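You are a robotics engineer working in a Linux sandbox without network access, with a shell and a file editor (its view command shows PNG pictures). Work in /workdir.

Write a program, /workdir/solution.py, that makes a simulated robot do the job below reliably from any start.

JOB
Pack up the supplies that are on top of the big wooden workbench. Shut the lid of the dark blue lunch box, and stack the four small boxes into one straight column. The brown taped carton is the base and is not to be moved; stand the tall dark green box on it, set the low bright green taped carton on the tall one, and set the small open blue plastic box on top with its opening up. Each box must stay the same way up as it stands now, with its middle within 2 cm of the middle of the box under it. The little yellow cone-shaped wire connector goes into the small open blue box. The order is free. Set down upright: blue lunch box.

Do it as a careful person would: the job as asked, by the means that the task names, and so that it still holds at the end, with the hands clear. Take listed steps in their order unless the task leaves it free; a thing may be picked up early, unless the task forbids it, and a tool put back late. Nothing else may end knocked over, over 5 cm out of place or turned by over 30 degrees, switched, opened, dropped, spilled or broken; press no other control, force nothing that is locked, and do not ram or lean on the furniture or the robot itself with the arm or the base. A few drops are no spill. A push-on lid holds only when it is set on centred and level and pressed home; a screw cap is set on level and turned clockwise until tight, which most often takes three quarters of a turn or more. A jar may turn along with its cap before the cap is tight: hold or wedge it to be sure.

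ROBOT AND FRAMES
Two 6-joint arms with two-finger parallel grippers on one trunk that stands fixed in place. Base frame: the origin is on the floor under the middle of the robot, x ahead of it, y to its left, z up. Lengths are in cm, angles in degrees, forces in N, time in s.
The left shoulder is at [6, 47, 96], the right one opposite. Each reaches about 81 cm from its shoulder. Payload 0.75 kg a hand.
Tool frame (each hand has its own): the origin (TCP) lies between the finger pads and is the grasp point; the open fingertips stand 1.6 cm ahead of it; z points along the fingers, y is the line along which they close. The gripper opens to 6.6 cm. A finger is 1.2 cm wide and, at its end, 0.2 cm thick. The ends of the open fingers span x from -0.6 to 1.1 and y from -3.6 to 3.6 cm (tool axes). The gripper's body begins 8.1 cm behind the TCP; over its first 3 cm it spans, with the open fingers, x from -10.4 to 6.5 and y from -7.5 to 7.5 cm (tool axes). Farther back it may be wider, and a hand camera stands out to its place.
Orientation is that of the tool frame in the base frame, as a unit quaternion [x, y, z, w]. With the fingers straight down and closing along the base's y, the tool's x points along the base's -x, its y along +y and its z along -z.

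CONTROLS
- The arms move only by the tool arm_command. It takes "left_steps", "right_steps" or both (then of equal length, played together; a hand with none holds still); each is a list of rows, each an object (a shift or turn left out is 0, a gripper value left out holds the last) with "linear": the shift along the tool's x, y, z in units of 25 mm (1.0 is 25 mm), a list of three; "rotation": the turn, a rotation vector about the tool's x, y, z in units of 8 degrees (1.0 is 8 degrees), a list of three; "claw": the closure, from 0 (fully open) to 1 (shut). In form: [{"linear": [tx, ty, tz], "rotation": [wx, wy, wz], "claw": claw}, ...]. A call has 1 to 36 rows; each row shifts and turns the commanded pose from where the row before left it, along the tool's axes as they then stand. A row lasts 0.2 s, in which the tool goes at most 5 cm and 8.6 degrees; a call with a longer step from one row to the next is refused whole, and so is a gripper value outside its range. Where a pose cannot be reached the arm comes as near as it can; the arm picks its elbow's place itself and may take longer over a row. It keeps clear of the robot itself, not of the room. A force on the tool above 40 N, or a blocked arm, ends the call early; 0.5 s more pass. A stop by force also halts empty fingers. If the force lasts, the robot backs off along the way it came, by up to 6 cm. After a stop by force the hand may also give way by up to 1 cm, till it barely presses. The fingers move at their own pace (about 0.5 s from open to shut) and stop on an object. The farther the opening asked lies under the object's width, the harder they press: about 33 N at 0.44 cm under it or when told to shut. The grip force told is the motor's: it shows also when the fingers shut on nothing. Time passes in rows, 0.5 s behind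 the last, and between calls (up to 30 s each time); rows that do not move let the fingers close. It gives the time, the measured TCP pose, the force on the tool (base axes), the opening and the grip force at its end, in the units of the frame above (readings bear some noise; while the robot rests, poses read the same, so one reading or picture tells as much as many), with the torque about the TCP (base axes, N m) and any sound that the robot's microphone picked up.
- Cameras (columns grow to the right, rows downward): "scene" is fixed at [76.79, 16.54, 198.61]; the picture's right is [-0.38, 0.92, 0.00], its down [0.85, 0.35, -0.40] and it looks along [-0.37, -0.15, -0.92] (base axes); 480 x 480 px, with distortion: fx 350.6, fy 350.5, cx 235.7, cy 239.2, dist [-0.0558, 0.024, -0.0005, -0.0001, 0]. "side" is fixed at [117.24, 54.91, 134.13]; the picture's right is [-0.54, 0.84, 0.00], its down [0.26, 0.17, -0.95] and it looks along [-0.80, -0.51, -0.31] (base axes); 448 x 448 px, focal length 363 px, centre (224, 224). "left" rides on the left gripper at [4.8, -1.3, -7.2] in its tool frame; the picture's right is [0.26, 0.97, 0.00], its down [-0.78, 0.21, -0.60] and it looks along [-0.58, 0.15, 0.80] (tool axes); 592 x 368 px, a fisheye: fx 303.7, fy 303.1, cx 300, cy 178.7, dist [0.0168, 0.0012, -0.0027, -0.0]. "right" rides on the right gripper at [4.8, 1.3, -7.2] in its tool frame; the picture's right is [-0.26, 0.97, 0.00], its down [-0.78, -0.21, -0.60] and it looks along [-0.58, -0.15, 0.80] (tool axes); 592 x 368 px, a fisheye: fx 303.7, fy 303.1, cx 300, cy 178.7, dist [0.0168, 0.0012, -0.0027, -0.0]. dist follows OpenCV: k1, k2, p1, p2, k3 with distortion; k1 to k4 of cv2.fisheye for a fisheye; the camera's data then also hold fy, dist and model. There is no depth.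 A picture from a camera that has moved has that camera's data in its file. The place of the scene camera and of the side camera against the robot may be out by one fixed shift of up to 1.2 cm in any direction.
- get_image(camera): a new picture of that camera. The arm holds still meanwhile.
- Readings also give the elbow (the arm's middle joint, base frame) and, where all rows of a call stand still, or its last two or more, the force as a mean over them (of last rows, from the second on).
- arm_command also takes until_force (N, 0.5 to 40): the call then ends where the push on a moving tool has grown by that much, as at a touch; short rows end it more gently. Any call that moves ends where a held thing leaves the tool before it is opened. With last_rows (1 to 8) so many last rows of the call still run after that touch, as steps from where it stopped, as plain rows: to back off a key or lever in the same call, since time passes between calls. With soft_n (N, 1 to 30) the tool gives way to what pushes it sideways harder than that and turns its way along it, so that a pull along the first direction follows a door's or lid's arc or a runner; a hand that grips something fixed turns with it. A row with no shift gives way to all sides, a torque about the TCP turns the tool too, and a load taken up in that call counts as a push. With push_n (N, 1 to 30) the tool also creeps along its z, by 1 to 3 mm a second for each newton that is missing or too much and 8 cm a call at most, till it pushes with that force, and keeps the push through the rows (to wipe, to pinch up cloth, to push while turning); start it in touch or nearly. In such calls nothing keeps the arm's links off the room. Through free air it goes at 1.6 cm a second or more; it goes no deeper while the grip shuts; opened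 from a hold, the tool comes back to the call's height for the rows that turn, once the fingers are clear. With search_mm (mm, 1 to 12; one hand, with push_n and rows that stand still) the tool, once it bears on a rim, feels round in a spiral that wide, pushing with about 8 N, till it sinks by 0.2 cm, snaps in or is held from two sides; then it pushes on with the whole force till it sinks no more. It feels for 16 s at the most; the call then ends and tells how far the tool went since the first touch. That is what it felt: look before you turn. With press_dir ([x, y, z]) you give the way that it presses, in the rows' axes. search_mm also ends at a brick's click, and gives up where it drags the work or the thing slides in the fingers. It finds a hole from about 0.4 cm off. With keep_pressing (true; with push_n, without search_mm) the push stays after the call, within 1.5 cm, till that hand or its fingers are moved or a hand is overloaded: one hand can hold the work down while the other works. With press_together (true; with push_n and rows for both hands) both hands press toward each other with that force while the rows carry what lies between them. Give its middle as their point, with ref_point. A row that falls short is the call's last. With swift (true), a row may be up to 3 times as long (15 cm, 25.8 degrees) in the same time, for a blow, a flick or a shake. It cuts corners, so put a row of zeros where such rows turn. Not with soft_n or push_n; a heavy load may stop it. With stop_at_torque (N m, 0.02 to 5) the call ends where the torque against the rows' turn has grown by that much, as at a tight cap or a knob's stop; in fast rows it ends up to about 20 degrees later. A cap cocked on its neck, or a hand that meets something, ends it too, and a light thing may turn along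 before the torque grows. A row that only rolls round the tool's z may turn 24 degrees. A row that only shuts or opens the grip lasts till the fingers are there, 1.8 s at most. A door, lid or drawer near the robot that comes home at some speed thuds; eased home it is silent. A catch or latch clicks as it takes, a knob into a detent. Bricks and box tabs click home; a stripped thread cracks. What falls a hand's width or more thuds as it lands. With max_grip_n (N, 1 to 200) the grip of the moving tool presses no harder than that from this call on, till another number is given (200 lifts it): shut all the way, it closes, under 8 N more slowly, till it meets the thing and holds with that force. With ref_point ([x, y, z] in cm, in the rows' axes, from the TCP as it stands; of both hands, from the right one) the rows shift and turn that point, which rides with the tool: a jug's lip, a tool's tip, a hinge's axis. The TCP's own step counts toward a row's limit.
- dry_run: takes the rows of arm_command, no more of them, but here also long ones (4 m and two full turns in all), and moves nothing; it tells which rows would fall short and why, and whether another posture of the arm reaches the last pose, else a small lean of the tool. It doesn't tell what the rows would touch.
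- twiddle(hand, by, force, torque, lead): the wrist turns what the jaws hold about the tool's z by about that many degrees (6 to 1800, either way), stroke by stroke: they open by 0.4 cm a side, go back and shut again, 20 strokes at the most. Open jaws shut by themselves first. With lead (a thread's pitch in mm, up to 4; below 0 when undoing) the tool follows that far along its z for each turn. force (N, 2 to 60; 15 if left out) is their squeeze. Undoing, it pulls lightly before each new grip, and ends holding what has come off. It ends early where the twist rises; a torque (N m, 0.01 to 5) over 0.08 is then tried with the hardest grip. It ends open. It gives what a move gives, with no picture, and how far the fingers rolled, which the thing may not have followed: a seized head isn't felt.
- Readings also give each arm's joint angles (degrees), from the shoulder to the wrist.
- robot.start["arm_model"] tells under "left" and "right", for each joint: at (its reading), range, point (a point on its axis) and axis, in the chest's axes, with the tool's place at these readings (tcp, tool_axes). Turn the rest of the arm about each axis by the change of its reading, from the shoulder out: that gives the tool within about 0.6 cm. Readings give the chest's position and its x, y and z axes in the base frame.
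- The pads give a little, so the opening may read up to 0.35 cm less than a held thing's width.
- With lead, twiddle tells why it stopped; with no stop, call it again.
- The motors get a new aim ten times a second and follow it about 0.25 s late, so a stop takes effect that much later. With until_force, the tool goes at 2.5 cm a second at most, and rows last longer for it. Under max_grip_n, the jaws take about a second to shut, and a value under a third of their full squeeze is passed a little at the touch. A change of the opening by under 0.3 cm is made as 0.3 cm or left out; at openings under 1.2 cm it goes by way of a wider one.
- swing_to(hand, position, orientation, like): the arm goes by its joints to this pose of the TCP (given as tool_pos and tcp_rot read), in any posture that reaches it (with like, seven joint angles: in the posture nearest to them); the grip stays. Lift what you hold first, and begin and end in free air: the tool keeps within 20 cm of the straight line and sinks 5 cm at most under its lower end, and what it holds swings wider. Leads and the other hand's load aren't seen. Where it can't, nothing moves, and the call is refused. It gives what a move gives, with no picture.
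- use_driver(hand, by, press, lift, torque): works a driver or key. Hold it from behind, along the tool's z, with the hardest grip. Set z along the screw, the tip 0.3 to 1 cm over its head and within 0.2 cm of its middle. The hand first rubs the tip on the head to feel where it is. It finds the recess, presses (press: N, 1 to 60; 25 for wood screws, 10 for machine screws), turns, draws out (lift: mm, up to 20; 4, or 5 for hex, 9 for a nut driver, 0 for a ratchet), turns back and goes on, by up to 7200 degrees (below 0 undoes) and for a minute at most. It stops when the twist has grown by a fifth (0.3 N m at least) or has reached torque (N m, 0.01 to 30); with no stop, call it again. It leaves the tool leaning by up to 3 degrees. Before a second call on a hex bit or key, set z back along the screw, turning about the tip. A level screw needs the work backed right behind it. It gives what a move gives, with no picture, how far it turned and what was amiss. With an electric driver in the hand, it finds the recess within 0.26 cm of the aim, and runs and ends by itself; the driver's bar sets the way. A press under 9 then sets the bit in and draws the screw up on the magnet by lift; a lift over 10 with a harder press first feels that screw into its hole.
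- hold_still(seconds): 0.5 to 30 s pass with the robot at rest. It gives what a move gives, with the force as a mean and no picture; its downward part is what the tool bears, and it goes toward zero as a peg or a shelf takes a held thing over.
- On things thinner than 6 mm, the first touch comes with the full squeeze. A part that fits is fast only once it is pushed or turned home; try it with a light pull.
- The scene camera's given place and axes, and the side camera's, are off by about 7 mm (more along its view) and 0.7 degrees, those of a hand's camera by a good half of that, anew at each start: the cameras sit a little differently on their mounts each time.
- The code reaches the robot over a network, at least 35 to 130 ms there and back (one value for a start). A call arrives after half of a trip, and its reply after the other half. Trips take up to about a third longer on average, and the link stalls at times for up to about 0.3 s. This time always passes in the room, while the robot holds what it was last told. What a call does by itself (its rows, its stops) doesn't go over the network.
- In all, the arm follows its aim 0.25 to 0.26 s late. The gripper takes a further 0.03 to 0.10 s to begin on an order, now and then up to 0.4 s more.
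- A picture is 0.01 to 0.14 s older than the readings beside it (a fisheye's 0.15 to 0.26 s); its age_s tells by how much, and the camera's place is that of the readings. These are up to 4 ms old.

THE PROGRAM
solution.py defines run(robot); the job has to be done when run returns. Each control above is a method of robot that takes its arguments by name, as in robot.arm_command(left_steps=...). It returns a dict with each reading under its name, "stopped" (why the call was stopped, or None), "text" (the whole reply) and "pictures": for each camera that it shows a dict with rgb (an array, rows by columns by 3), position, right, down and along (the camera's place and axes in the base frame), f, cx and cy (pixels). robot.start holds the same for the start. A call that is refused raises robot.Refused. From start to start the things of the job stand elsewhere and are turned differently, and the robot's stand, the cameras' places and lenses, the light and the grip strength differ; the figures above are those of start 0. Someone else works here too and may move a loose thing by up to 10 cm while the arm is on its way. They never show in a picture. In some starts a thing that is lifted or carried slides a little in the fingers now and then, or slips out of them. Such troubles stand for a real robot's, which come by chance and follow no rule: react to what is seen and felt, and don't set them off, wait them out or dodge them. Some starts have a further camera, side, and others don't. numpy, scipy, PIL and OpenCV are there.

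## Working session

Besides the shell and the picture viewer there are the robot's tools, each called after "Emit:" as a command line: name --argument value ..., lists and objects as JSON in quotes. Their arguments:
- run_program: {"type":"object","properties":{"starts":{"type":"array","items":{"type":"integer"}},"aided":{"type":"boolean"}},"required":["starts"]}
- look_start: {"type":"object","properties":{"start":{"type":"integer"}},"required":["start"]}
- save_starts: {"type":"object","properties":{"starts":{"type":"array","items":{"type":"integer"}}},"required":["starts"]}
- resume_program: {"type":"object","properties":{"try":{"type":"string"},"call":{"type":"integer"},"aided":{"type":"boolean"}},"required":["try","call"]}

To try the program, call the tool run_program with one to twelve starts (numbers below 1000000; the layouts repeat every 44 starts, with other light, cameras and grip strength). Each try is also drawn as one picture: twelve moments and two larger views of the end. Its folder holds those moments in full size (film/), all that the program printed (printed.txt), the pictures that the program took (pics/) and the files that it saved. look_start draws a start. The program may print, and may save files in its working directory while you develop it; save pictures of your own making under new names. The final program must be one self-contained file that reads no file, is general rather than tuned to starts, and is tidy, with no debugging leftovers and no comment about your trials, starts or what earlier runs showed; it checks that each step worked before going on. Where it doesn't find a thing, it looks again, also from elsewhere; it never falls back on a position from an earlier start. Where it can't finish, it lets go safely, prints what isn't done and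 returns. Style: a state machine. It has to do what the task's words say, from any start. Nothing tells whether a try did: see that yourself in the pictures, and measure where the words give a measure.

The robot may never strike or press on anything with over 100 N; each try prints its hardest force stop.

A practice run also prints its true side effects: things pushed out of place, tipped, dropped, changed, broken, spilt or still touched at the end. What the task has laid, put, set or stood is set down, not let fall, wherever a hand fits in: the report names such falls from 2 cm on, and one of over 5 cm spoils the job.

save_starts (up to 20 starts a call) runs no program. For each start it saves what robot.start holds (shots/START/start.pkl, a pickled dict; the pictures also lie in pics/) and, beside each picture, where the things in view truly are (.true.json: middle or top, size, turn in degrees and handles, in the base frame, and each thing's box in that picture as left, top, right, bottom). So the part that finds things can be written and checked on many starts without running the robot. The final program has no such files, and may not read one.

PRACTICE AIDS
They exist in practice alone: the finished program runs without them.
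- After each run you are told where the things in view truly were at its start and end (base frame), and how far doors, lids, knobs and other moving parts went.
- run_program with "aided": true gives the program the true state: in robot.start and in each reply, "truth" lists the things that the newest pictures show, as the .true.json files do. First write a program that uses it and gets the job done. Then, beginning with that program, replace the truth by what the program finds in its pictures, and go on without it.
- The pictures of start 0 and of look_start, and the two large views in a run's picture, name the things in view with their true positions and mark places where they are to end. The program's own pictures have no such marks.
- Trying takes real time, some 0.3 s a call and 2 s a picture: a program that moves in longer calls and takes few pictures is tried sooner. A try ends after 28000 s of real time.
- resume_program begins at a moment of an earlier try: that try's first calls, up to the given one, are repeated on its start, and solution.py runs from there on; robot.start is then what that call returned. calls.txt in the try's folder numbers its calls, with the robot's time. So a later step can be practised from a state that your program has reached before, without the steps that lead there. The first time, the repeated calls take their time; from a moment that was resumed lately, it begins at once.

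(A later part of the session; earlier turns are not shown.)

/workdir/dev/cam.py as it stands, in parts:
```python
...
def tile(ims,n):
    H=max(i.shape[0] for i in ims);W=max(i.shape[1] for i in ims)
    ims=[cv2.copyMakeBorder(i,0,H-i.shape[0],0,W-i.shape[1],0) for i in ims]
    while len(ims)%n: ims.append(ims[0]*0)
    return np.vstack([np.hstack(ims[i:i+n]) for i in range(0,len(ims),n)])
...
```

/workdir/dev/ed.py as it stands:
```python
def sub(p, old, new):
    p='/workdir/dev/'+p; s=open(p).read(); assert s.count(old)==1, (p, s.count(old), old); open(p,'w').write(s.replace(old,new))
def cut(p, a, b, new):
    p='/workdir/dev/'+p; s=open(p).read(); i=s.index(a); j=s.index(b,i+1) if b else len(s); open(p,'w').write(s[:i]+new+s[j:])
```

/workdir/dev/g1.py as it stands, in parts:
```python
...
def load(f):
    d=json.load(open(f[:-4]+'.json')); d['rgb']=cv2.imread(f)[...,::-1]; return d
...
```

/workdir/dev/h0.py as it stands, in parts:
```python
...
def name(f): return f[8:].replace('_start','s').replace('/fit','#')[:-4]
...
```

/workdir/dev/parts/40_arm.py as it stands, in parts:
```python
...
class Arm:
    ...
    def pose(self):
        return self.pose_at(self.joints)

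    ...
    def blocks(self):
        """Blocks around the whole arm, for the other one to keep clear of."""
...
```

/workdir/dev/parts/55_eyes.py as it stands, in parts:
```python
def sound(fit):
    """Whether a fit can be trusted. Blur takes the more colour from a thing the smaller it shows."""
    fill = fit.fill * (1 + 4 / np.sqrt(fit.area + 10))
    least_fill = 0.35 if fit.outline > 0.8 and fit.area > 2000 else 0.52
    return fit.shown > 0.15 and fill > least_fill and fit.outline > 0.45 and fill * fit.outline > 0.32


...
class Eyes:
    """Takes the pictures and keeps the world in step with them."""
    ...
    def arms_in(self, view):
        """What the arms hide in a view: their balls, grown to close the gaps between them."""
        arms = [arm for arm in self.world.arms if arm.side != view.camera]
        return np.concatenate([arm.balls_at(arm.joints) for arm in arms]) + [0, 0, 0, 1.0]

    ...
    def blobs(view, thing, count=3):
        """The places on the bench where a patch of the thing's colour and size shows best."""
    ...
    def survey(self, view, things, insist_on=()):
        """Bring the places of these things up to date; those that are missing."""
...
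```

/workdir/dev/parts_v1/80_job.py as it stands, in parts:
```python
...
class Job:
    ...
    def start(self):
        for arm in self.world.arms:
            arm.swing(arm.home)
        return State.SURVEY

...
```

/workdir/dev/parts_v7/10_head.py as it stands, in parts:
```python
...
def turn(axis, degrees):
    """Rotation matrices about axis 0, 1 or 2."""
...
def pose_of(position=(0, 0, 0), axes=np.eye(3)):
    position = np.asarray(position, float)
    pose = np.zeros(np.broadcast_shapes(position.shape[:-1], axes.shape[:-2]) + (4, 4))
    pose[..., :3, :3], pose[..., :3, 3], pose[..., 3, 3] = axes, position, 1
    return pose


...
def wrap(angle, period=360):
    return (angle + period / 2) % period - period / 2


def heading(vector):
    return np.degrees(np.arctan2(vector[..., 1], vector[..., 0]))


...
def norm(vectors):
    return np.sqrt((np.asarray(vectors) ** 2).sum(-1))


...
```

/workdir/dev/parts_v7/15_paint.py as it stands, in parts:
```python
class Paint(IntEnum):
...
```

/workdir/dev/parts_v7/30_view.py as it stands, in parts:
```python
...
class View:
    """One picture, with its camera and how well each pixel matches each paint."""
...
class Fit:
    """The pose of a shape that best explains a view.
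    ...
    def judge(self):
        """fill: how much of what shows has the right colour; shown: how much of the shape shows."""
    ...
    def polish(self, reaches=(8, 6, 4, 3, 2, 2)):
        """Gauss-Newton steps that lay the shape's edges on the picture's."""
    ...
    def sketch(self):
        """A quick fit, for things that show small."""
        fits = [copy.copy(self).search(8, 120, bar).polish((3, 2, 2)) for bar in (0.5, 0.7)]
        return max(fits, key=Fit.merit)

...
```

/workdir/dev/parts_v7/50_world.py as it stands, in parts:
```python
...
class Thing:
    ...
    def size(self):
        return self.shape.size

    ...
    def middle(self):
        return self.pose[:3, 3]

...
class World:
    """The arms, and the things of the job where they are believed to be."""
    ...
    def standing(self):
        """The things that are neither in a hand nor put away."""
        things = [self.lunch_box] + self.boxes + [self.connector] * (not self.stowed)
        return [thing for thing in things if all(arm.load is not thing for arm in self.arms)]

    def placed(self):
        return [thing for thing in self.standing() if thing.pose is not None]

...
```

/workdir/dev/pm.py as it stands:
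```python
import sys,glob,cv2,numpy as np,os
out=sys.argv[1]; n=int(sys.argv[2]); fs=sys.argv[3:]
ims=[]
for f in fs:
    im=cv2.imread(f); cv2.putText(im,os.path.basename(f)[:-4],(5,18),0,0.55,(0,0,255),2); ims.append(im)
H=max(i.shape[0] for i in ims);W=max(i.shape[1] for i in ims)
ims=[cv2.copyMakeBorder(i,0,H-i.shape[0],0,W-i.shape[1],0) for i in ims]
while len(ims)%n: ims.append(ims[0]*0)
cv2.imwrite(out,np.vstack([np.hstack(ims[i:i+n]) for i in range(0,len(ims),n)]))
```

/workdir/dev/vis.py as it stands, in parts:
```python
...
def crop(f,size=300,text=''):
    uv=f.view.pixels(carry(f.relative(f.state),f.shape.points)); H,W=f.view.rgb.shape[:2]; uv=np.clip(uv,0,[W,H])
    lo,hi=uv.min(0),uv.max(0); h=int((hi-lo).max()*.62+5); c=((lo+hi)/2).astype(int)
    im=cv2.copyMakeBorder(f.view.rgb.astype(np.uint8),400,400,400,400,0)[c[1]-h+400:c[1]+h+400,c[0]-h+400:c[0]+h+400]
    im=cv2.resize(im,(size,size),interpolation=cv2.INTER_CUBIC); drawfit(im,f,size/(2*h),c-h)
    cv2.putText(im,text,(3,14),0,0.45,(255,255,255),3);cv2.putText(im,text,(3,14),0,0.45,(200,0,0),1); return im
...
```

View /workdir/runs/052_start156/film.png

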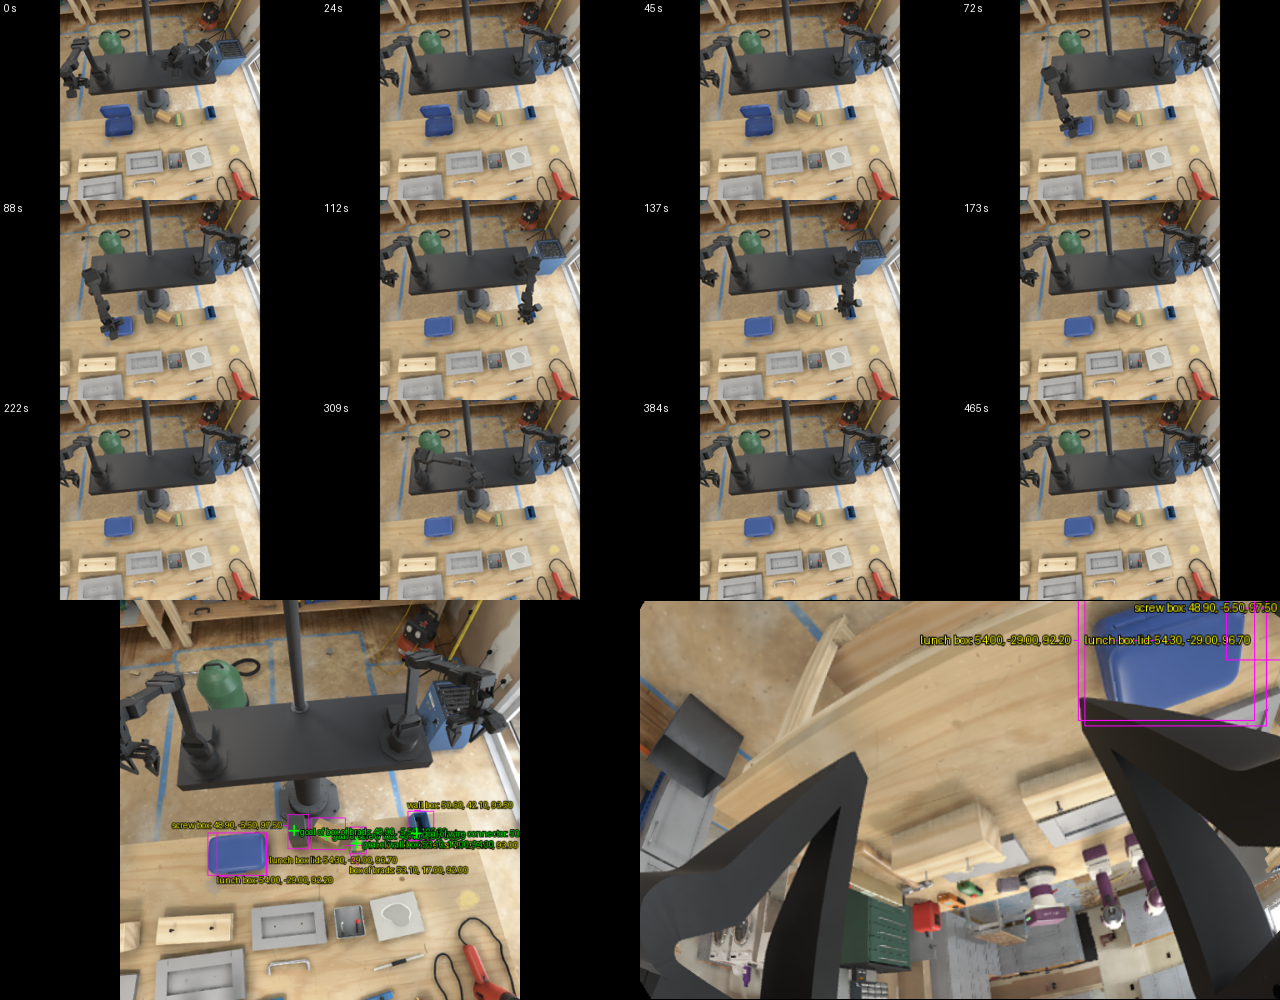

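```bash
cd /workdir/dev; cat cam.py | head -50; cat h2.py | head -40; cat ../runs/052_start156/pics/013_scene.json | head -30; cat ../runs/052_start156/calls.txt | grep -n get_image | head -30
```

```text
import numpy as np,cv2,pickle,json,sys
sys.path.insert(0,'/workdir/dev')
from kin import *
def axes(c): return np.array([c['right'],c['down'],c['along']],float).T
def proj_c(c,X):
    d=c.get('dist',None)
    if c.get('model')=='fisheye':
        r=np.hypot(X[...,0],X[...,1])+1e-9; t=np.arctan2(r,X[...,2]); t2=t*t
        s=t*(1+t2*(d[0]+t2*(d[1]+t2*(d[2]+t2*d[3]))))/r; x,y=X[...,0]*s,X[...,1]*s
    else:
        x,y=X[...,0]/X[...,2],X[...,1]/X[...,2]
        if d is not None:
            r2=x*x+y*y; k=1+r2*(d[0]+r2*(d[1]+r2*d[4]))
            x,y=x*k+2*d[2]*x*y+d[3]*(r2+2*x*x),y*k+d[2]*(r2+2*y*y)+2*d[3]*x*y
    return np.stack([c['f']*x+c['cx'],c.get('fy',c['f'])*y+c['cy']],-1)
def proj(c,P): return proj_c(c,(np.asarray(P,float)-c['position'])@axes(c))
def box_edges(ctr,size,R,eye):
    h=np.array(size)/2; e=R.T@(eye-ctr); out=[]
    for a in range(3):
        b,c=(a+1)%3,(a+2)%3
        for sb in(-1,1):
            for sc in(-1,1):
                vb,vc=e[b]*sb>h[b],e[c]*sc>h[c]
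                if vb or vc:
                    p=np.zeros(3);p[b]=sb*h[b];p[c]=sc*h[c];d=np.zeros(3);d[a]=h[a]
                    out.append((ctr+R@(p-d),ctr+R@(p+d),vb!=vc))
    return out
def draw(im,c,things,col=(255,0,255),sc=1):
    for t in things:
        if 'size' not in t: continue
        for a,b,_ in box_edges(np.array(t['centre']),t['size'],rz(t['yaw']),np.array(c['position'])):
            uv=proj(c,a+np.linspace(0,1,12)[:,None]*(b-a))
            if np.abs(uv).max()<3000: cv2.polylines(im,[((uv+.5)*sc*8-4).astype(np.int32)],False,col,1,cv2.LINE_AA,3)
def tile(ims,n):
    H=max(i.shape[0] for i in ims);W=max(i.shape[1] for i in ims)
    ims=[cv2.copyMakeBorder(i,0,H-i.shape[0],0,W-i.shape[1],0) for i in ims]
    while len(ims)%n: ims.append(ims[0]*0)
    return np.vstack([np.hstack(ims[i:i+n]) for i in range(0,len(ims),n)])
def truth(s):
    return {t['name']:t for c in ['scene','side','left','right'] for t in json.load(open(f'/workdir/shots/{s}/pics/000_{c}.true.json'))['things']}
from h0 import *
size={'t':(8.5,6,15),'o':(9.5,5.7,7),'g':(9,5,4),'b':(11,7,6),'c':(2.4,1.5,2.4)}[sys.argv[1]]
ims=[];n=0;t0=time.time();uns=0
for f in files(size,sys.argv[2] if len(sys.argv)>2 else '*'):
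    ft=load(f); new=ft.solve(); old=copy.copy(ft); old.state=ft.old; old.polish((2,)); n+=1
    pts=grid(*np.outer(ft.shape.size,[-.5,.5])); d=norm(ft.view.pixels(carry(new.relative(new.state),pts))-ft.view.pixels(carry(old.relative(old.state),pts))).max()
    uns+=not sound(new)
    if d>5 or not sound(new):
        print(name(f),'d%.0f'%d,'old f%.2f o%.2f e%.2f'%(old.fill,old.outline,old.edges),'new f%.2f o%.2f e%.2f x%.1f'%(new.fill,new.outline,new.edges,norm(new.state)),'' if sound(new) else 'UNSOUND')
        ims.append(crop(new,220,name(f)+('' if sound(new) else ' X')))
print(n,len(ims),'unsound',uns,'%.2fs each'%((time.time()-t0)/n))
while len(ims)%8: ims.append(ims[0]*0)
cv2.imwrite('a.png',np.vstack([np.hstack(ims[i:i+8]) for i in range(0,len(ims),8)])[...,::-1])
{"position": [74.24, -0.88, 197.57], "right": [0.0995, 0.995, 0.0], "down": [0.9248, -0.0925, -0.369], "along": [-0.3672, 0.0367, -0.9294], "f": 332.5, "cx": 235.7, "cy": 239.2, "fy": 332.4, "dist": [-0.0558, 0.024, -0.0005, -0.0001, 0], "model": "radial", "age_s": 0.039}11:11 12.7 s get_image
14:14 27.3 s get_image
18:18 37.8 s get_image
22:22 56.6 s get_image
44:44 96.1 s get_image
47:47 106.2 s get_image
54:54 115.2 s get_image
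57:57 121.3 s get_image
69:69 141.3 s get_image
71:71 145.7 s get_image
73:73 151.0 s get_image
79:79 166.9 s get_image
80:80 167.8 s get_image
84:84 172.8 s get_image
85:85 196.6 s get_image
88:88 203.5 s get_image
92:92 213.7 s get_image
94:94 244.3 s get_image
97:97 251.1 s get_image
101:101 260.7 s get_image
103:103 288.3 s get_image
106:106 296.4 s get_image
110:110 308.8 s get_image
112:112 338.6 s get_image
115:115 345.2 s get_image
119:119 355.2 s get_image
121:121 384.2 s get_image
124:124 392.4 s get_image
128:128 407.0 s get_image
130:130 438.3 s get_image
```

```bash
cd /workdir/dev; cat > s1.py <<'E'
from vis import *
from PIL import Image
np.set_printoptions(linewidth=200,suppress=True,precision=2)
def pic(run,n):
    d=json.load(open(f'/workdir/runs/{run}/pics/{n}.json')); d['rgb']=np.array(Image.open(f'/workdir/runs/{run}/pics/{n}.png').convert('RGB')); return d
if __name__=='__main__':
    run='052_start156'
    class R: start=pickle.load(open('/workdir/shots/24/start.pkl','rb'))
    ims=[]
    for rep in range(3):
        w=World(R); e=Eyes(R,w)
        for a in w.arms: a.joints=a.aim=a.home.copy()
        for n in ('013','029','057','105','117'):
            v=View(pic(run,n+'_scene'),'scene'); m=e.survey(v,w.standing())
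            print(n,[t.name for t in m],[(t.name[:4],t.middle[:2],round(heading(t.pose[:3,0]))) for t in w.placed()])
            if n=='013':
                f=Fit(v,w.tall_box.shape,w.tall_box.pose,[.1,.1,0,0,0,1]).polish((2,)); ims.append(crop(f,300,'f%.2f o%.2f'%(f.fill,f.outline)))
    f=Fit(v,w.tall_box.shape,pose_of((48.9,-5.5,97.5)),[1,1,0,0,0,1]).polish((3,2,2)); ims.append(crop(f,300,'T f%.2f o%.2f'%(f.fill,f.outline)))
    im=cv2.resize(v.rgb[220:340,170:290].astype(np.uint8),(300,300),interpolation=cv2.INTER_CUBIC); ims.append(im)
    for p in (Paint.DARK,Paint.GLOSSY_DARK): ims.append(cv2.resize((np.dstack([v.matches[p][220:340,170:290]]*3)*255).astype(np.uint8),(300,300)))
    cv2.imwrite('a.png',tile(ims,4)[...,::-1])
E
python3 s1.py; python3 pm.py b.png 2 ../runs/052_start156/pics/023_right.png ../runs/052_start156/pics/114_right.png
```

```text
013 [] [('lunc', array([ 52.11, -28.2 ]), 0), ('brow', array([47.29,  6.12]), 58), ('tall', array([78.94,  8.02]), -2), ('brig', array([50.83, 17.25]), 0), ('open', array([48.1 , 42.49]), -2), ('wire', array([54.41, 35.9 ]), -60)]
029 [] [('lunc', array([ 52.11, -28.2 ]), 0), ('brow', array([47.29,  6.12]), 58), ('tall', array([78.94,  8.02]), -2), ('brig', array([50.83, 17.25]), 0), ('open', array([48.1 , 42.49]), -2), ('wire', array([54.41, 35.9 ]), -60)]
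057 [] [('lunc', array([ 52.11, -28.2 ]), 0), ('brow', array([47.29,  6.12]), 58), ('tall', array([78.94,  8.02]), -2), ('brig', array([50.83, 17.25]), 0), ('open', array([48.1 , 42.49]), -2), ('wire', array([54.41, 35.9 ]), -60)]
105 ['wire connector'] [('lunc', array([ 52.11, -28.2 ]), 0), ('brow', array([47.29,  6.12]), 58), ('tall', array([78.94,  8.02]), -2), ('brig', array([50.83, 17.25]), 0), ('open', array([48.1 , 42.49]), -2), ('wire', array([54.41, 35.9 ]), -60)]
117 ['wire connector'] [('lunc', array([ 52.11, -28.2 ]), 0), ('brow', array([47.29,  6.12]), 58), ('tall', array([78.94,  8.02]), -2), ('brig', array([50.83, 17.25]), 0), ('open', array([48.1 , 42.49]), -2), ('wire', array([54.41, 35.9 ]), -60)]
013 [] [('lunc', array([ 52.13, -28.27]), 0), ('brow', array([47.29,  6.12]), 58), ('tall', array([78.94,  8.03]), -2), ('brig', array([50.84, 17.25]), 0), ('open', array([48.1 , 42.49]), -2), ('wire', array([54.41, 35.9 ]), -61)]
029 [] [('lunc', array([ 52.13, -28.27]), 0), ('brow', array([47.29,  6.12]), 58), ('tall', array([78.94,  8.03]), -2), ('brig', array([50.84, 17.25]), 0), ('open', array([48.1 , 42.49]), -2), ('wire', array([54.41, 35.9 ]), -61)]
057 [] [('lunc', array([ 52.13, -28.27]), 0), ('brow', array([47.29,  6.12]), 58), ('tall', array([78.94,  8.03]), -2), ('brig', array([50.84, 17.25]), 0), ('open', array([48.1 , 42.49]), -2), ('wire', array([54.41, 35.9 ]), -61)]
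105 ['wire connector'] [('lunc', array([ 52.13, -28.27]), 0), ('brow', array([47.29,  6.12]), 58), ('tall', array([78.94,  8.03]), -2), ('brig', array([50.84, 17.25]), 0), ('open', array([48.1 , 42.49]), -2), ('wire', array([54.41, 35.9 ]), -61)]
117 ['wire connector'] [('lunc', array([ 52.13, -28.27]), 0), ('brow', array([47.29,  6.12]), 58), ('tall', array([78.94,  8.03]), -2), ('brig', array([50.84, 17.25]), 0), ('open', array([48.1 , 42.49]), -2), ('wire', array([54.41, 35.9 ]), -61)]
013 [] [('lunc', array([ 52.13, -28.25]), 0), ('brow', array([47.29,  6.12]), 58), ('tall', array([45.92, -5.13]), -1), ('brig', array([50.83, 17.25]), 0), ('open', array([48.1 , 42.49]), -2), ('wire', array([54.41, 35.91]), -62)]
029 [] [('lunc', array([ 52.13, -28.25]), 0), ('brow', array([47.29,  6.12]), 58), ('tall', array([45.92, -5.13]), -1), ('brig', array([50.83, 17.25]), 0), ('open', array([48.1 , 42.49]), -2), ('wire', array([54.41, 35.91]), -62)]
057 [] [('lunc', array([ 52.13, -28.25]), 0), ('brow', array([47.29,  6.12]), 58), ('tall', array([45.92, -5.13]), -1), ('brig', array([50.83, 17.25]), 0), ('open', array([48.1 , 42.49]), -2), ('wire', array([54.41, 35.91]), -62)]
105 ['wire connector'] [('lunc', array([ 52.13, -28.25]), 0), ('brow', array([47.29,  6.12]), 58), ('tall', array([45.92, -5.13]), -1), ('brig', array([50.83, 17.25]), 0), ('open', array([48.1 , 42.49]), -2), ('wire', array([54.41, 35.91]), -62)]
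117 ['wire connector'] [('lunc', array([ 52.13, -28.25]), 0), ('brow', array([47.29,  6.12]), 58), ('tall', array([45.92, -5.13]), -1), ('brig', array([50.83, 17.25]), 0), ('open', array([48.1 , 42.49]), -2), ('wire', array([54.41, 35.91]), -62)]
```

View /workdir/dev/a.png

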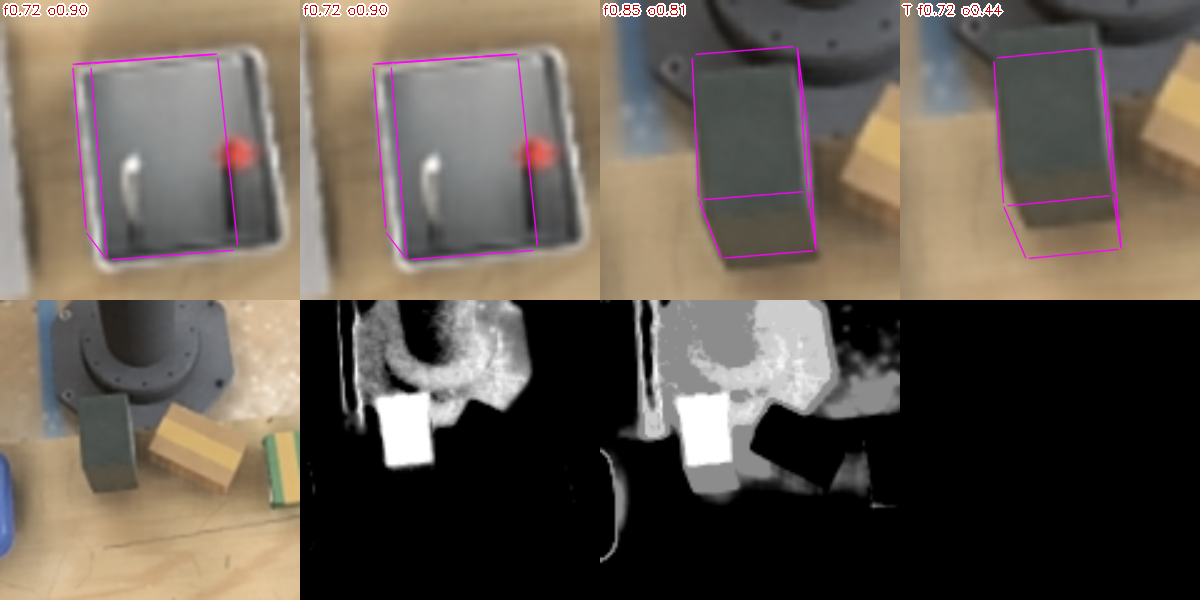

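View /workdir/dev/b.png

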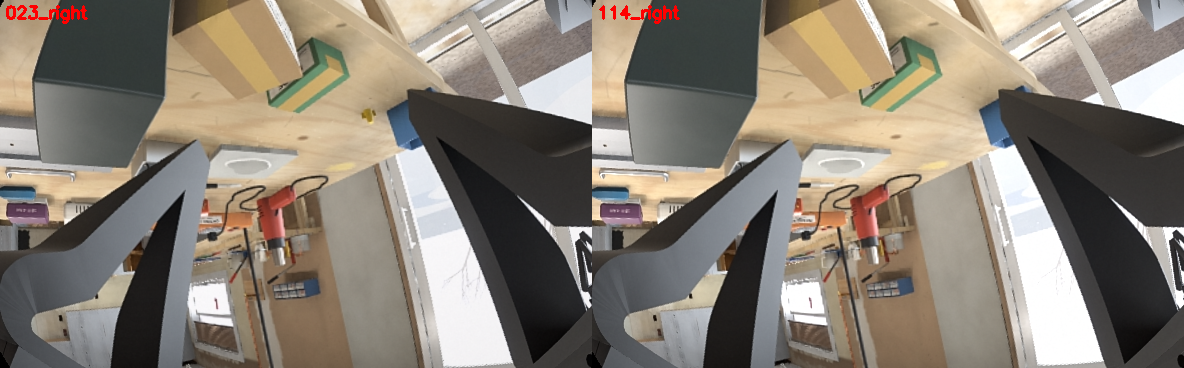

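```bash
cd /workdir; ls shots | sort -n | tr '\n' ' '; df -h . | tail -1
```

```text
0 1 2 3 4 5 6 7 8 9 10 11 12 13 14 15 16 17 18 19 20 21 22 23 24 25 26 27 28 29 30 31 32 33 34 35 36 37 38 39 40 41 42 43 44 45 46 47 48 49 50 51 52 53 54 55 56 57 58 59 /dev/vda        252G  6.0G   76G   8% /
```

Emit:
save_starts --starts '[1012,1013,1014,1015,1016,1017,1018,1019,1020,1021,1022,1023,1024,1025,1026,1027,1028,1029,1030,1031]'

```text
shots/1012: start.pkl, pics/000_scene.true.json, pics/000_right.true.json, pics/000_left.true.json, pics/000_side.true.json
shots/1013: start.pkl, pics/000_scene.true.json, pics/000_right.true.json, pics/000_left.true.json, pics/000_side.true.json
shots/1014: start.pkl, pics/000_scene.true.json, pics/000_right.true.json, pics/000_left.true.json, pics/000_side.true.json
shots/1015: start.pkl, pics/000_scene.true.json, pics/000_right.true.json, pics/000_left.true.json, pics/000_side.true.json
shots/1016: start.pkl, pics/000_scene.true.json, pics/000_right.true.json, pics/000_left.true.json, pics/000_side.true.json
shots/1017: start.pkl, pics/000_scene.true.json, pics/000_right.true.json, pics/000_left.true.json, pics/000_side.true.json
shots/1018: start.pkl, pics/000_scene.true.json, pics/000_right.true.json, pics/000_left.true.json, pics/000_side.true.json
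shots/1019: start.pkl, pics/000_scene.true.json, pics/000_right.true.json, pics/000_left.true.json, pics/000_side.true.json
shots/1020: start.pkl, pics/000_scene.true.json, pics/000_right.true.json, pics/000_left.true.json, pics/000_side.true.json
shots/1021: start.pkl, pics/000_scene.true.json, pics/000_right.true.json, pics/000_left.true.json, pics/000_side.true.json
shots/1022: start.pkl, pics/000_scene.true.json, pics/000_right.true.json, pics/000_left.true.json, pics/000_side.true.json
shots/1023: start.pkl, pics/000_scene.true.json, pics/000_right.true.json, pics/000_left.true.json, pics/000_side.true.json
shots/1024: start.pkl, pics/000_scene.true.json, pics/000_right.true.json, pics/000_left.true.json, pics/000_side.true.json
shots/1025: start.pkl, pics/000_scene.true.json, pics/000_right.true.json, pics/000_left.true.json, pics/000_side.true.json
shots/1026: start.pkl, pics/000_scene.true.json, pics/000_right.true.json, pics/000_left.true.json, pics/000_side.true.json
shots/1027: start.pkl, pics/000_scene.true.json, pics/000_right.true.json, pics/000_left.true.json, pics/000_side.true.json
shots/1028: start.pkl, pics/000_scene.true.json, pics/000_right.true.json, pics/000_left.true.json, pics/000_side.true.json
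shots/1029: start.pkl, pics/000_scene.true.json, pics/000_right.true.json, pics/000_left.true.json, pics/000_side.true.json
shots/1030: start.pkl, pics/000_scene.true.json, pics/000_right.true.json, pics/000_left.true.json, pics/000_side.true.json
shots/1031: start.pkl, pics/000_scene.true.json, pics/000_right.true.json, pics/000_left.true.json, pics/000_side.true.json
```

Emit:
save_starts --starts '[1032,1033,1034,1035,1036,1037,1038,1039,1040,1041,1042,1043,1044,1045,1046,1047,1048,1049,1050,1051]'

```text
shots/1032: start.pkl, pics/000_scene.true.json, pics/000_right.true.json, pics/000_left.true.json, pics/000_side.true.json
shots/1033: start.pkl, pics/000_scene.true.json, pics/000_right.true.json, pics/000_left.true.json, pics/000_side.true.json
shots/1034: start.pkl, pics/000_scene.true.json, pics/000_right.true.json, pics/000_left.true.json, pics/000_side.true.json
shots/1035: start.pkl, pics/000_scene.true.json, pics/000_right.true.json, pics/000_left.true.json, pics/000_side.true.json
shots/1036: start.pkl, pics/000_scene.true.json, pics/000_right.true.json, pics/000_left.true.json, pics/000_side.true.json
shots/1037: start.pkl, pics/000_scene.true.json, pics/000_right.true.json, pics/000_left.true.json, pics/000_side.true.json
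shots/1038: start.pkl, pics/000_scene.true.json, pics/000_right.true.json, pics/000_left.true.json, pics/000_side.true.json
shots/1039: start.pkl, pics/000_scene.true.json, pics/000_right.true.json, pics/000_left.true.json, pics/000_side.true.json
shots/1040: start.pkl, pics/000_scene.true.json, pics/000_right.true.json, pics/000_left.true.json, pics/000_side.true.json
shots/1041: start.pkl, pics/000_scene.true.json, pics/000_right.true.json, pics/000_left.true.json, pics/000_side.true.json
shots/1042: start.pkl, pics/000_scene.true.json, pics/000_right.true.json, pics/000_left.true.json, pics/000_side.true.json
shots/1043: start.pkl, pics/000_scene.true.json, pics/000_right.true.json, pics/000_left.true.json, pics/000_side.true.json
shots/1044: start.pkl, pics/000_scene.true.json, pics/000_right.true.json, pics/000_left.true.json, pics/000_side.true.json
shots/1045: start.pkl, pics/000_scene.true.json, pics/000_right.true.json, pics/000_left.true.json, pics/000_side.true.json
shots/1046: start.pkl, pics/000_scene.true.json, pics/000_right.true.json, pics/000_left.true.json, pics/000_side.true.json
shots/1047: start.pkl, pics/000_scene.true.json, pics/000_right.true.json, pics/000_left.true.json, pics/000_side.true.json
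shots/1048: start.pkl, pics/000_scene.true.json, pics/000_right.true.json, pics/000_left.true.json, pics/000_side.true.json
shots/1049: start.pkl, pics/000_scene.true.json, pics/000_right.true.json, pics/000_left.true.json, pics/000_side.true.json
shots/1050: start.pkl, pics/000_scene.true.json, pics/000_right.true.json, pics/000_left.true.json, pics/000_side.true.json
shots/1051: start.pkl, pics/000_scene.true.json, pics/000_right.true.json, pics/000_left.true.json, pics/000_side.true.json
```

```bash
ls /workdir/shots/1012 /workdir/shots/1012/pics
```

```text
/workdir/shots/1012:
pics
start.pkl

/workdir/shots/1012/pics:
000_left.json
000_left.png
000_left.true.json
000_right.json
000_right.png
000_right.true.json
000_scene.json
000_scene.png
000_scene.true.json
000_side.json
000_side.png
000_side.true.json
```

```bash
cd /workdir/dev; cat > s2.py <<'E'
from s1 import *
import os,re
NAMES={'base':'box of cabinet screws','tall_box':'screw box','low_box':'box of brads','open_box':'wall box','connector':'wire connector'}
def lay(s):
    T={}
    for k in [s%44]+[int(x) for x in os.listdir('/workdir/shots') if int(x)%44==s%44]:
        for c in ['scene','side','left','right']:
            p=f'/workdir/shots/{k}/pics/000_{c}.true.json'
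            if os.path.exists(p):
                for t in json.load(open(p))['things']:
                    if t['name']!='wire connector' or t['centre'][0]<78: T.setdefault(t['name'],t)
    return T
def cases(cam='scene'):
    for s in sorted(int(x) for x in os.listdir('/workdir/shots')):
        class R: start=pickle.load(open(f'/workdir/shots/{s}/start.pkl','rb'))
        if cam in R.start['pictures']: yield str(s),s,R,R.start['pictures'][cam],False
    if cam!='scene': return
    for run in sorted(os.listdir('/workdir/runs')):
        fs=sorted(glob.glob(f'/workdir/runs/{run}/pics/*_scene.png'))
        if int(run[:3])<51 or len(fs)<2: continue
        s=int(run.split('start')[1])
        class R: start=pickle.load(open(f'/workdir/shots/{s%44}/start.pkl','rb'))
        yield run,s,R,pic(run,os.path.basename(fs[1])[:-4]),True
def world(R,home):
    w=World(R); e=Eyes(R,w)
    if home:
        for a in w.arms: a.joints=a.aim=a.home.copy()
    return w,e
if __name__=='__main__':
    k,n=int(sys.argv[1]),int(sys.argv[2]); cam=sys.argv[3] if len(sys.argv)>3 else 'scene'; tt=[]
    for i,(name,s,R,p,home) in enumerate(cases(cam)):
        if i%n!=k: continue
        w,e=world(R,home); T=lay(s); t0=time.process_time(); m=e.survey(View(p,cam),w.standing()); tt.append(time.process_time()-t0); bad=[]
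        for key,nm in list(NAMES.items())+[('lunch_box','lunch box')]:
            t=getattr(w,key)
            if t.pose is None: bad.append(key+' MISSING'); continue
            d=t.middle[:2]-T[nm]['centre'][:2]; dy=wrap(heading(t.pose[:3,0])-T[nm]['yaw']-90*(key=='lunch_box'),180)
            if norm(d)>4.2 or (key!='connector' and abs(dy)>10): bad.append('%s WRONG at %s d%s yaw%.0f'%(key,t.middle[:2],d,dy))
        if bad: print(name,bad,flush=True)
    print(len(tt),'cases, cpu mean %.1f max %.1f'%(np.mean(tt),np.max(tt)))
E
export OMP_NUM_THREADS=1 OPENBLAS_NUM_THREADS=1; (python3 s2.py 0 2 > o0.txt &  python3 s2.py 1 2 > o1.txt; wait); cat o0.txt o1.txt
```

```text
Traceback (most recent call last):
  File "/workdir/dev/s2.py", line 37, in <module>
    d=t.middle[:2]-T[nm]['centre'][:2]; dy=wrap(heading(t.pose[:3,0])-T[nm]['yaw']-90*(key=='lunch_box'),180)
                   ~^^^^
KeyError: 'lunch box'
Traceback (most recent call last):
  File "/workdir/dev/s2.py", line 37, in <module>
    d=t.middle[:2]-T[nm]['centre'][:2]; dy=wrap(heading(t.pose[:3,0])-T[nm]['yaw']-90*(key=='lunch_box'),180)
                   ~^^^^
KeyError: 'lunch box'
```

```bash
cd /workdir/dev; python3 - <<'E'
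from ed import *
sub('s2.py',"    return T\n","    pv=T['lunch box lid']['pivot']; T['lunch box']={'centre':[pv[0]+7.1,pv[1],92.15],'yaw':90}\n    return T\n")
E
export OMP_NUM_THREADS=1 OPENBLAS_NUM_THREADS=1; (python3 s2.py 0 2 > o0.txt &  python3 s2.py 1 2 > o1.txt; wait); cat o0.txt o1.txt
```

```text
26 ['base WRONG at [57.14  0.86] d[-4.66  1.46] yaw0', 'tall_box WRONG at [ 60.43 -11.48] d[-4.37  1.32] yaw-2', 'low_box WRONG at [54.92 13.19] d[-4.88  1.49] yaw-0', 'open_box WRONG at [52.16 29.72] d[-4.94  1.72] yaw0', 'connector WRONG at [49.03 20.07] d[-4.97  1.57] yaw11', 'lunch_box WRONG at [ 49.6  -37.46] d[-4.4   1.54] yaw1']
052_start156 ['tall_box WRONG at [44.99 -3.87] d[-3.91  1.63] yaw81']
66 cases, cpu mean 5.3 max 8.7
053_start175 ['connector MISSING']
66 cases, cpu mean 5.5 max 8.0
```

```bash
cd /workdir/dev; cmp ../solution.py final_v2.py && echo same; cat o0.txt o1.txt; ls ../runs | tail -3
```

```text
same
26 ['base WRONG at [57.14  0.86] d[-4.66  1.46] yaw0', 'tall_box WRONG at [ 60.43 -11.48] d[-4.37  1.32] yaw-2', 'low_box WRONG at [54.92 13.19] d[-4.88  1.49] yaw-0', 'open_box WRONG at [52.16 29.72] d[-4.94  1.72] yaw0', 'connector WRONG at [49.03 20.07] d[-4.97  1.57] yaw11', 'lunch_box WRONG at [ 49.6  -37.46] d[-4.4   1.54] yaw1']
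052_start156 ['tall_box WRONG at [44.99 -3.87] d[-3.91  1.63] yaw81']
66 cases, cpu mean 5.3 max 8.7
053_start175 ['connector MISSING']
66 cases, cpu mean 5.5 max 8.0
053_start173
053_start174
053_start175
```

```bash
cd /workdir/dev; cat > s3.py <<'E'
from s2 import *
k,n=int(sys.argv[1]),int(sys.argv[2]); out=[]
for i,(name,s,R,p,home) in enumerate(cases()):
    if i%n!=k: continue
    w,e=world(R,home); T=lay(s); v=View(p,'scene'); balls=e.arms_in(v)
    e.survey(v,[w.lunch_box,w.base])
    bias=w.base.middle[:2]-T[NAMES['base']]['centre'][:2]
    t=w.tall_box; spread=0.12*t.size[:2].mean()+.2; tr=T['screw box']
    for b,place in enumerate(e.blobs(v,t)):
        for yaw in (0,60,-60):
            f=Fit(v,t.shape,pose_of(place,turn(2,yaw)),[spread,spread,0,0,0,20],blocks=w.blocks(t),balls=balls).sketch()
            g=copy.copy(f); g.shape=copy.copy(f.shape); g.shape.paints=np.full_like(f.shape.paints,Paint.DARK); g.judge()
            d=f.pose[:2,3]-tr['centre'][:2]-bias; dy=wrap(heading(f.pose[:3,0])-tr['yaw'],180)
            out.append((name,b,yaw,norm(place[:2]-tr['centre'][:2]-bias),f.pose[0,3],f.pose[1,3],norm(d),dy,f.fill,f.outline,f.edges,g.fill,f.shown,sound(f),norm(f.state)))
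pickle.dump(out,open(f'cand{k}.pkl','wb'))
E
export OMP_NUM_THREADS=1 OPENBLAS_NUM_THREADS=1; (python3 s3.py 0 2 &  python3 s3.py 1 2; wait); cat > s4.py <<'E'
import pickle,numpy as np
o=pickle.load(open('cand0.pkl','rb'))+pickle.load(open('cand1.pkl','rb'))
fmt=lambda r:'%-13s b%d y%3d pd%4.1f at %5.1f %5.1f d%4.1f dy%4.0f fill%.2f out%.2f edg%.2f pure%.2f sh%.2f %s x%.1f'%r
good=[r for r in o if r[6]<1.3 and abs(r[7])<8]; bad=[r for r in o if r not in good and r[13] and r[12]>.4 and r[9]>.5]
names={r[0] for r in o}; print(len(names),'no good:',names-{r[0] for r in good})
best={n:max([r for r in good if r[0]==n],key=lambda r:r[8]*r[9]) for n in {r[0] for r in good}}
print('worst good'); [print(fmt(r)) for r in sorted(best.values(),key=lambda r:r[8]*r[9])[:12]]
print('least pure'); [print(fmt(r)) for r in sorted(best.values(),key=lambda r:r[11])[:8]]
print('not first blob'); [print(fmt(r)) for r in best.values() if r[1]]
print('best bad far'); [print(fmt(r)) for r in sorted([r for r in bad if r[6]>5],key=lambda r:-r[8]*r[9])[:14]]
print('best bad near'); [print(fmt(r),'| %.2f'%(best[r[0]][8]*best[r[0]][9]) if r[0] in best else '') for r in sorted([r for r in bad if r[6]<=5],key=lambda r:-r[8]*r[9])[:14]]
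print('156'); [print(fmt(r)) for r in o if '156' in r[0]]
E
python3 s4.py
```

```text
132 no good: {'052_start156'}
worst good
051_start148  b0 y-60 pd 0.7 at  55.4 -26.0 d 0.1 dy  -6 fill0.76 out0.85 edg0.88 pure0.65 sh1.00 True x2.8
24            b0 y-60 pd 0.3 at  47.2  -3.9 d 0.1 dy  -1 fill0.86 out0.77 edg0.80 pure0.76 sh1.00 True x2.9
1046          b0 y  0 pd 0.6 at  54.6  -9.5 d 0.2 dy   1 fill0.78 out0.89 edg0.91 pure0.67 sh1.00 True x0.7
1022          b0 y  0 pd 0.8 at  62.1 -18.4 d 0.4 dy   5 fill0.79 out0.87 edg0.89 pure0.70 sh1.00 True x0.8
59            b0 y  0 pd 0.9 at  62.8 -21.6 d 0.5 dy   0 fill0.73 out0.94 edg0.87 pure0.58 sh1.00 True x1.1
1026          b0 y  0 pd 0.4 at  46.9  -2.2 d 0.1 dy   5 fill0.84 out0.84 edg0.84 pure0.71 sh1.00 True x0.4
8             b0 y 60 pd 0.6 at  54.5 -19.8 d 0.0 dy   4 fill0.84 out0.87 edg0.90 pure0.71 sh1.00 True x2.9
26            b0 y-60 pd 0.4 at  60.4 -11.5 d 0.3 dy  -2 fill0.88 out0.83 edg0.86 pure0.82 sh1.00 True x2.9
051_start155  b0 y  0 pd 0.6 at  55.4 -28.1 d 0.1 dy   1 fill0.74 out1.00 edg1.00 pure0.60 sh1.00 True x0.6
46            b0 y-60 pd 1.0 at  64.4 -23.3 d 0.4 dy   0 fill0.77 out0.96 edg0.96 pure0.64 sh1.00 True x3.1
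1038          b0 y 60 pd 0.7 at  64.0 -12.8 d 0.1 dy   4 fill0.81 out0.91 edg0.93 pure0.70 sh1.00 True x2.9
53            b0 y-60 pd 1.0 at  52.4  -9.4 d 0.1 dy   0 fill0.76 out0.98 edg0.99 pure0.58 sh1.00 True x3.2
least pure
53            b0 y-60 pd 1.0 at  52.4  -9.4 d 0.1 dy   0 fill0.76 out0.98 edg0.99 pure0.58 sh1.00 True x3.2
59            b0 y  0 pd 0.9 at  62.8 -21.6 d 0.5 dy   0 fill0.73 out0.94 edg0.87 pure0.58 sh1.00 True x1.1
051_start155  b0 y  0 pd 0.6 at  55.4 -28.1 d 0.1 dy   1 fill0.74 out1.00 edg1.00 pure0.60 sh1.00 True x0.6
58            b0 y  0 pd 0.9 at  49.3  -1.3 d 0.1 dy  -2 fill0.79 out1.00 edg0.97 pure0.60 sh1.00 True x0.8
1023          b0 y  0 pd 1.3 at  55.2  -9.3 d 0.4 dy   1 fill0.77 out1.00 edg0.99 pure0.61 sh1.00 True x1.3
52            b0 y-60 pd 1.0 at  53.0 -19.3 d 0.1 dy  -1 fill0.79 out0.96 edg0.97 pure0.62 sh1.00 True x3.1
0             b0 y  0 pd 1.0 at  48.6 -17.3 d 0.3 dy   1 fill0.77 out1.00 edg0.95 pure0.62 sh1.00 True x1.2
6             b0 y 60 pd 1.0 at  46.5 -26.0 d 0.2 dy   3 fill0.80 out1.00 edg1.00 pure0.63 sh1.00 True x3.0
not first blob
17            b2 y  0 pd 6.7 at  49.1 -13.9 d 0.4 dy  -1 fill0.89 out1.00 edg0.90 pure0.84 sh1.00 True x6.0
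1014          b1 y-60 pd 5.3 at  66.0 -21.8 d 0.6 dy  -1 fill0.82 out1.00 edg0.99 pure0.74 sh1.00 True x5.4
28            b1 y-60 pd 5.7 at  50.8 -17.3 d 0.2 dy  -2 fill0.85 out1.00 edg0.87 pure0.75 sh1.00 True x5.9
16            b2 y  0 pd 6.2 at  56.1 -26.2 d 0.5 dy   0 fill0.84 out1.00 edg0.87 pure0.77 sh1.00 True x5.4
1031          b1 y  0 pd 5.6 at  59.3 -30.1 d 0.4 dy  -0 fill0.85 out1.00 edg0.93 pure0.76 sh1.00 True x4.9
20            b2 y  0 pd 6.6 at  60.0  -9.8 d 0.2 dy   1 fill0.88 out1.00 edg0.87 pure0.79 sh1.00 True x6.0
19            b1 y  0 pd 5.8 at  57.6 -32.5 d 0.1 dy  -0 fill0.87 out1.00 edg0.93 pure0.80 sh1.00 True x5.2
21            b2 y  0 pd 6.5 at  65.7 -20.7 d 0.2 dy  -0 fill0.86 out1.00 edg1.00 pure0.79 sh1.00 True x5.9
4             b1 y 60 pd 5.7 at  63.1 -10.7 d 0.4 dy   2 fill0.85 out1.00 edg0.96 pure0.78 sh1.00 True x5.8
1045          b2 y 60 pd 5.4 at  62.8 -18.7 d 0.1 dy   2 fill0.84 out0.98 edg0.96 pure0.75 sh1.00 True x5.7
1015          b2 y  0 pd 6.0 at  64.9 -16.3 d 0.3 dy   1 fill0.88 out1.00 edg0.99 pure0.82 sh1.00 True x5.4
best bad far
1021          b1 y 60 pd30.5 at  79.9  -2.2 d29.2 dy  88 fill0.69 out1.00 edg0.90 pure0.27 sh1.00 True x2.4
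24            b1 y 60 pd37.0 at  79.0  10.7 d35.0 dy  89 fill0.71 out0.97 edg0.84 pure0.33 sh1.00 True x2.8
26            b1 y-60 pd21.3 at  76.0   0.7 d19.9 dy -90 fill0.69 out0.99 edg0.87 pure0.32 sh1.00 True x3.0
26            b1 y  0 pd21.3 at  76.0   0.6 d19.8 dy  87 fill0.69 out0.97 edg0.87 pure0.31 sh1.00 True x5.1
26            b1 y 60 pd21.3 at  76.0   0.7 d19.9 dy  89 fill0.69 out0.97 edg0.86 pure0.32 sh1.00 True x3.0
18            b1 y-60 pd33.0 at  80.2   4.5 d31.8 dy -90 fill0.69 out0.96 edg0.85 pure0.29 sh1.00 True x2.7
18            b1 y 60 pd33.0 at  80.2   4.5 d31.8 dy -90 fill0.69 out0.96 edg0.85 pure0.29 sh1.00 True x2.7
052_start156  b2 y  0 pd37.5 at  78.9   8.0 d34.8 dy  -2 fill0.72 out0.92 edg0.90 pure0.26 sh1.00 True x2.6
24            b1 y-60 pd37.0 at  79.0  10.8 d35.0 dy -90 fill0.71 out0.94 edg0.81 pure0.32 sh1.00 True x2.9
18            b1 y  0 pd33.0 at  80.2   4.5 d31.8 dy -89 fill0.69 out0.95 edg0.84 pure0.29 sh1.00 True x5.0
1021          b1 y-60 pd30.5 at  79.9  -2.1 d29.2 dy  90 fill0.69 out0.93 edg0.84 pure0.27 sh1.00 True x2.5
051_start150  b1 y 60 pd33.8 at  79.2   6.0 d31.6 dy  89 fill0.67 out0.92 edg0.81 pure0.27 sh1.00 True x2.9
051_start151  b2 y 60 pd28.5 at  81.4 -11.9 d30.1 dy  87 fill0.69 out0.87 edg0.76 pure0.27 sh1.00 True x2.7
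051_start150  b1 y-60 pd33.8 at  79.2   6.0 d31.6 dy  90 fill0.67 out0.88 edg0.78 pure0.27 sh1.00 True x3.0
best bad near
1022          b0 y 60 pd 0.8 at  62.0 -18.3 d 0.3 dy   9 fill0.79 out0.91 edg0.85 pure0.70 sh1.00 True x2.7 | 0.69
17            b2 y-60 pd 6.7 at  49.1 -12.8 d 1.4 dy  -6 fill0.86 out0.80 edg0.71 pure0.79 sh1.00 True x5.7 | 0.89
0             b0 y 60 pd 1.0 at  48.5 -17.3 d 0.2 dy   9 fill0.76 out0.90 edg0.82 pure0.62 sh1.00 True x2.8 | 0.77
24            b0 y 60 pd 0.3 at  47.0  -4.0 d 0.3 dy   9 fill0.87 out0.72 edg0.66 pure0.76 sh1.00 True x2.5 | 0.66
1018          b0 y 60 pd 0.3 at  48.5 -26.2 d 0.6 dy -71 fill0.85 out0.69 edg0.57 pure0.77 sh1.00 True x2.5 | 0.87
0             b0 y-60 pd 1.0 at  48.4 -17.8 d 0.3 dy -17 fill0.77 out0.76 edg0.67 pure0.62 sh1.00 True x2.3 | 0.77
25            b2 y  0 pd 5.5 at  62.2  -6.7 d 1.7 dy   4 fill0.77 out0.75 edg0.65 pure0.67 sh1.00 True x3.5 | 0.84
052_start163  b0 y 60 pd 0.9 at  56.3 -24.4 d 0.5 dy -73 fill0.83 out0.69 edg0.57 pure0.76 sh1.00 True x2.4 | 0.80
052_start156  b0 y 60 pd 0.3 at  45.0  -3.9 d 2.2 dy  81 fill0.84 out0.68 edg0.60 pure0.72 sh1.00 True x2.0 
051_start147  b0 y-60 pd 0.2 at  62.5 -20.1 d 0.2 dy -67 fill0.74 out0.72 edg0.61 pure0.64 sh1.00 True x0.6 | 0.79
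1036          b0 y-60 pd 0.7 at  48.5  -4.7 d 1.3 dy -31 fill0.75 out0.67 edg0.63 pure0.59 sh1.00 True x1.6 | 0.86
34            b0 y 60 pd 1.5 at  51.3  -9.3 d 1.8 dy -89 fill0.76 out0.66 edg0.57 pure0.66 sh1.00 True x1.6 | 0.79
1022          b0 y-60 pd 0.8 at  61.8 -18.6 d 0.3 dy -61 fill0.75 out0.66 edg0.61 pure0.66 sh1.00 True x0.5 | 0.69
1034          b0 y 60 pd 0.7 at  69.5 -16.0 d 0.5 dy -74 fill0.74 out0.65 edg0.53 pure0.61 sh1.00 True x2.5 | 0.79
156
052_start156  b0 y  0 pd 0.3 at  45.5  -4.4 d 1.5 dy -12 fill0.83 out0.28 edg0.27 pure0.70 sh1.00 False x1.3
052_start156  b0 y 60 pd 0.3 at  45.0  -3.9 d 2.2 dy  81 fill0.84 out0.68 edg0.60 pure0.72 sh1.00 True x2.0
052_start156  b0 y-60 pd 0.3 at  44.8  -4.0 d 2.3 dy -63 fill0.84 out0.37 edg0.32 pure0.73 sh0.98 False x1.9
052_start156  b1 y  0 pd13.5 at  40.0   5.8 d12.9 dy  16 fill0.71 out0.25 edg0.20 pure0.63 sh0.91 False x1.0
052_start156  b1 y 60 pd13.5 at  38.7   5.7 d13.5 dy  60 fill0.79 out0.39 edg0.39 pure0.70 sh0.94 False x1.4
052_start156  b1 y-60 pd13.5 at  38.9   6.0 d13.7 dy -57 fill0.77 out0.38 edg0.36 pure0.66 sh0.94 False x1.1
052_start156  b2 y  0 pd37.5 at  78.9   8.0 d34.8 dy  -2 fill0.72 out0.92 edg0.90 pure0.26 sh1.00 True x2.6
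052_start156  b2 y 60 pd37.5 at  79.1   7.9 d34.8 dy   3 fill0.72 out0.70 edg0.73 pure0.27 sh1.00 True x3.8
052_start156  b2 y-60 pd37.5 at  79.3   8.5 d35.3 dy -14 fill0.71 out0.77 edg0.74 pure0.26 sh1.00 True x3.1
```

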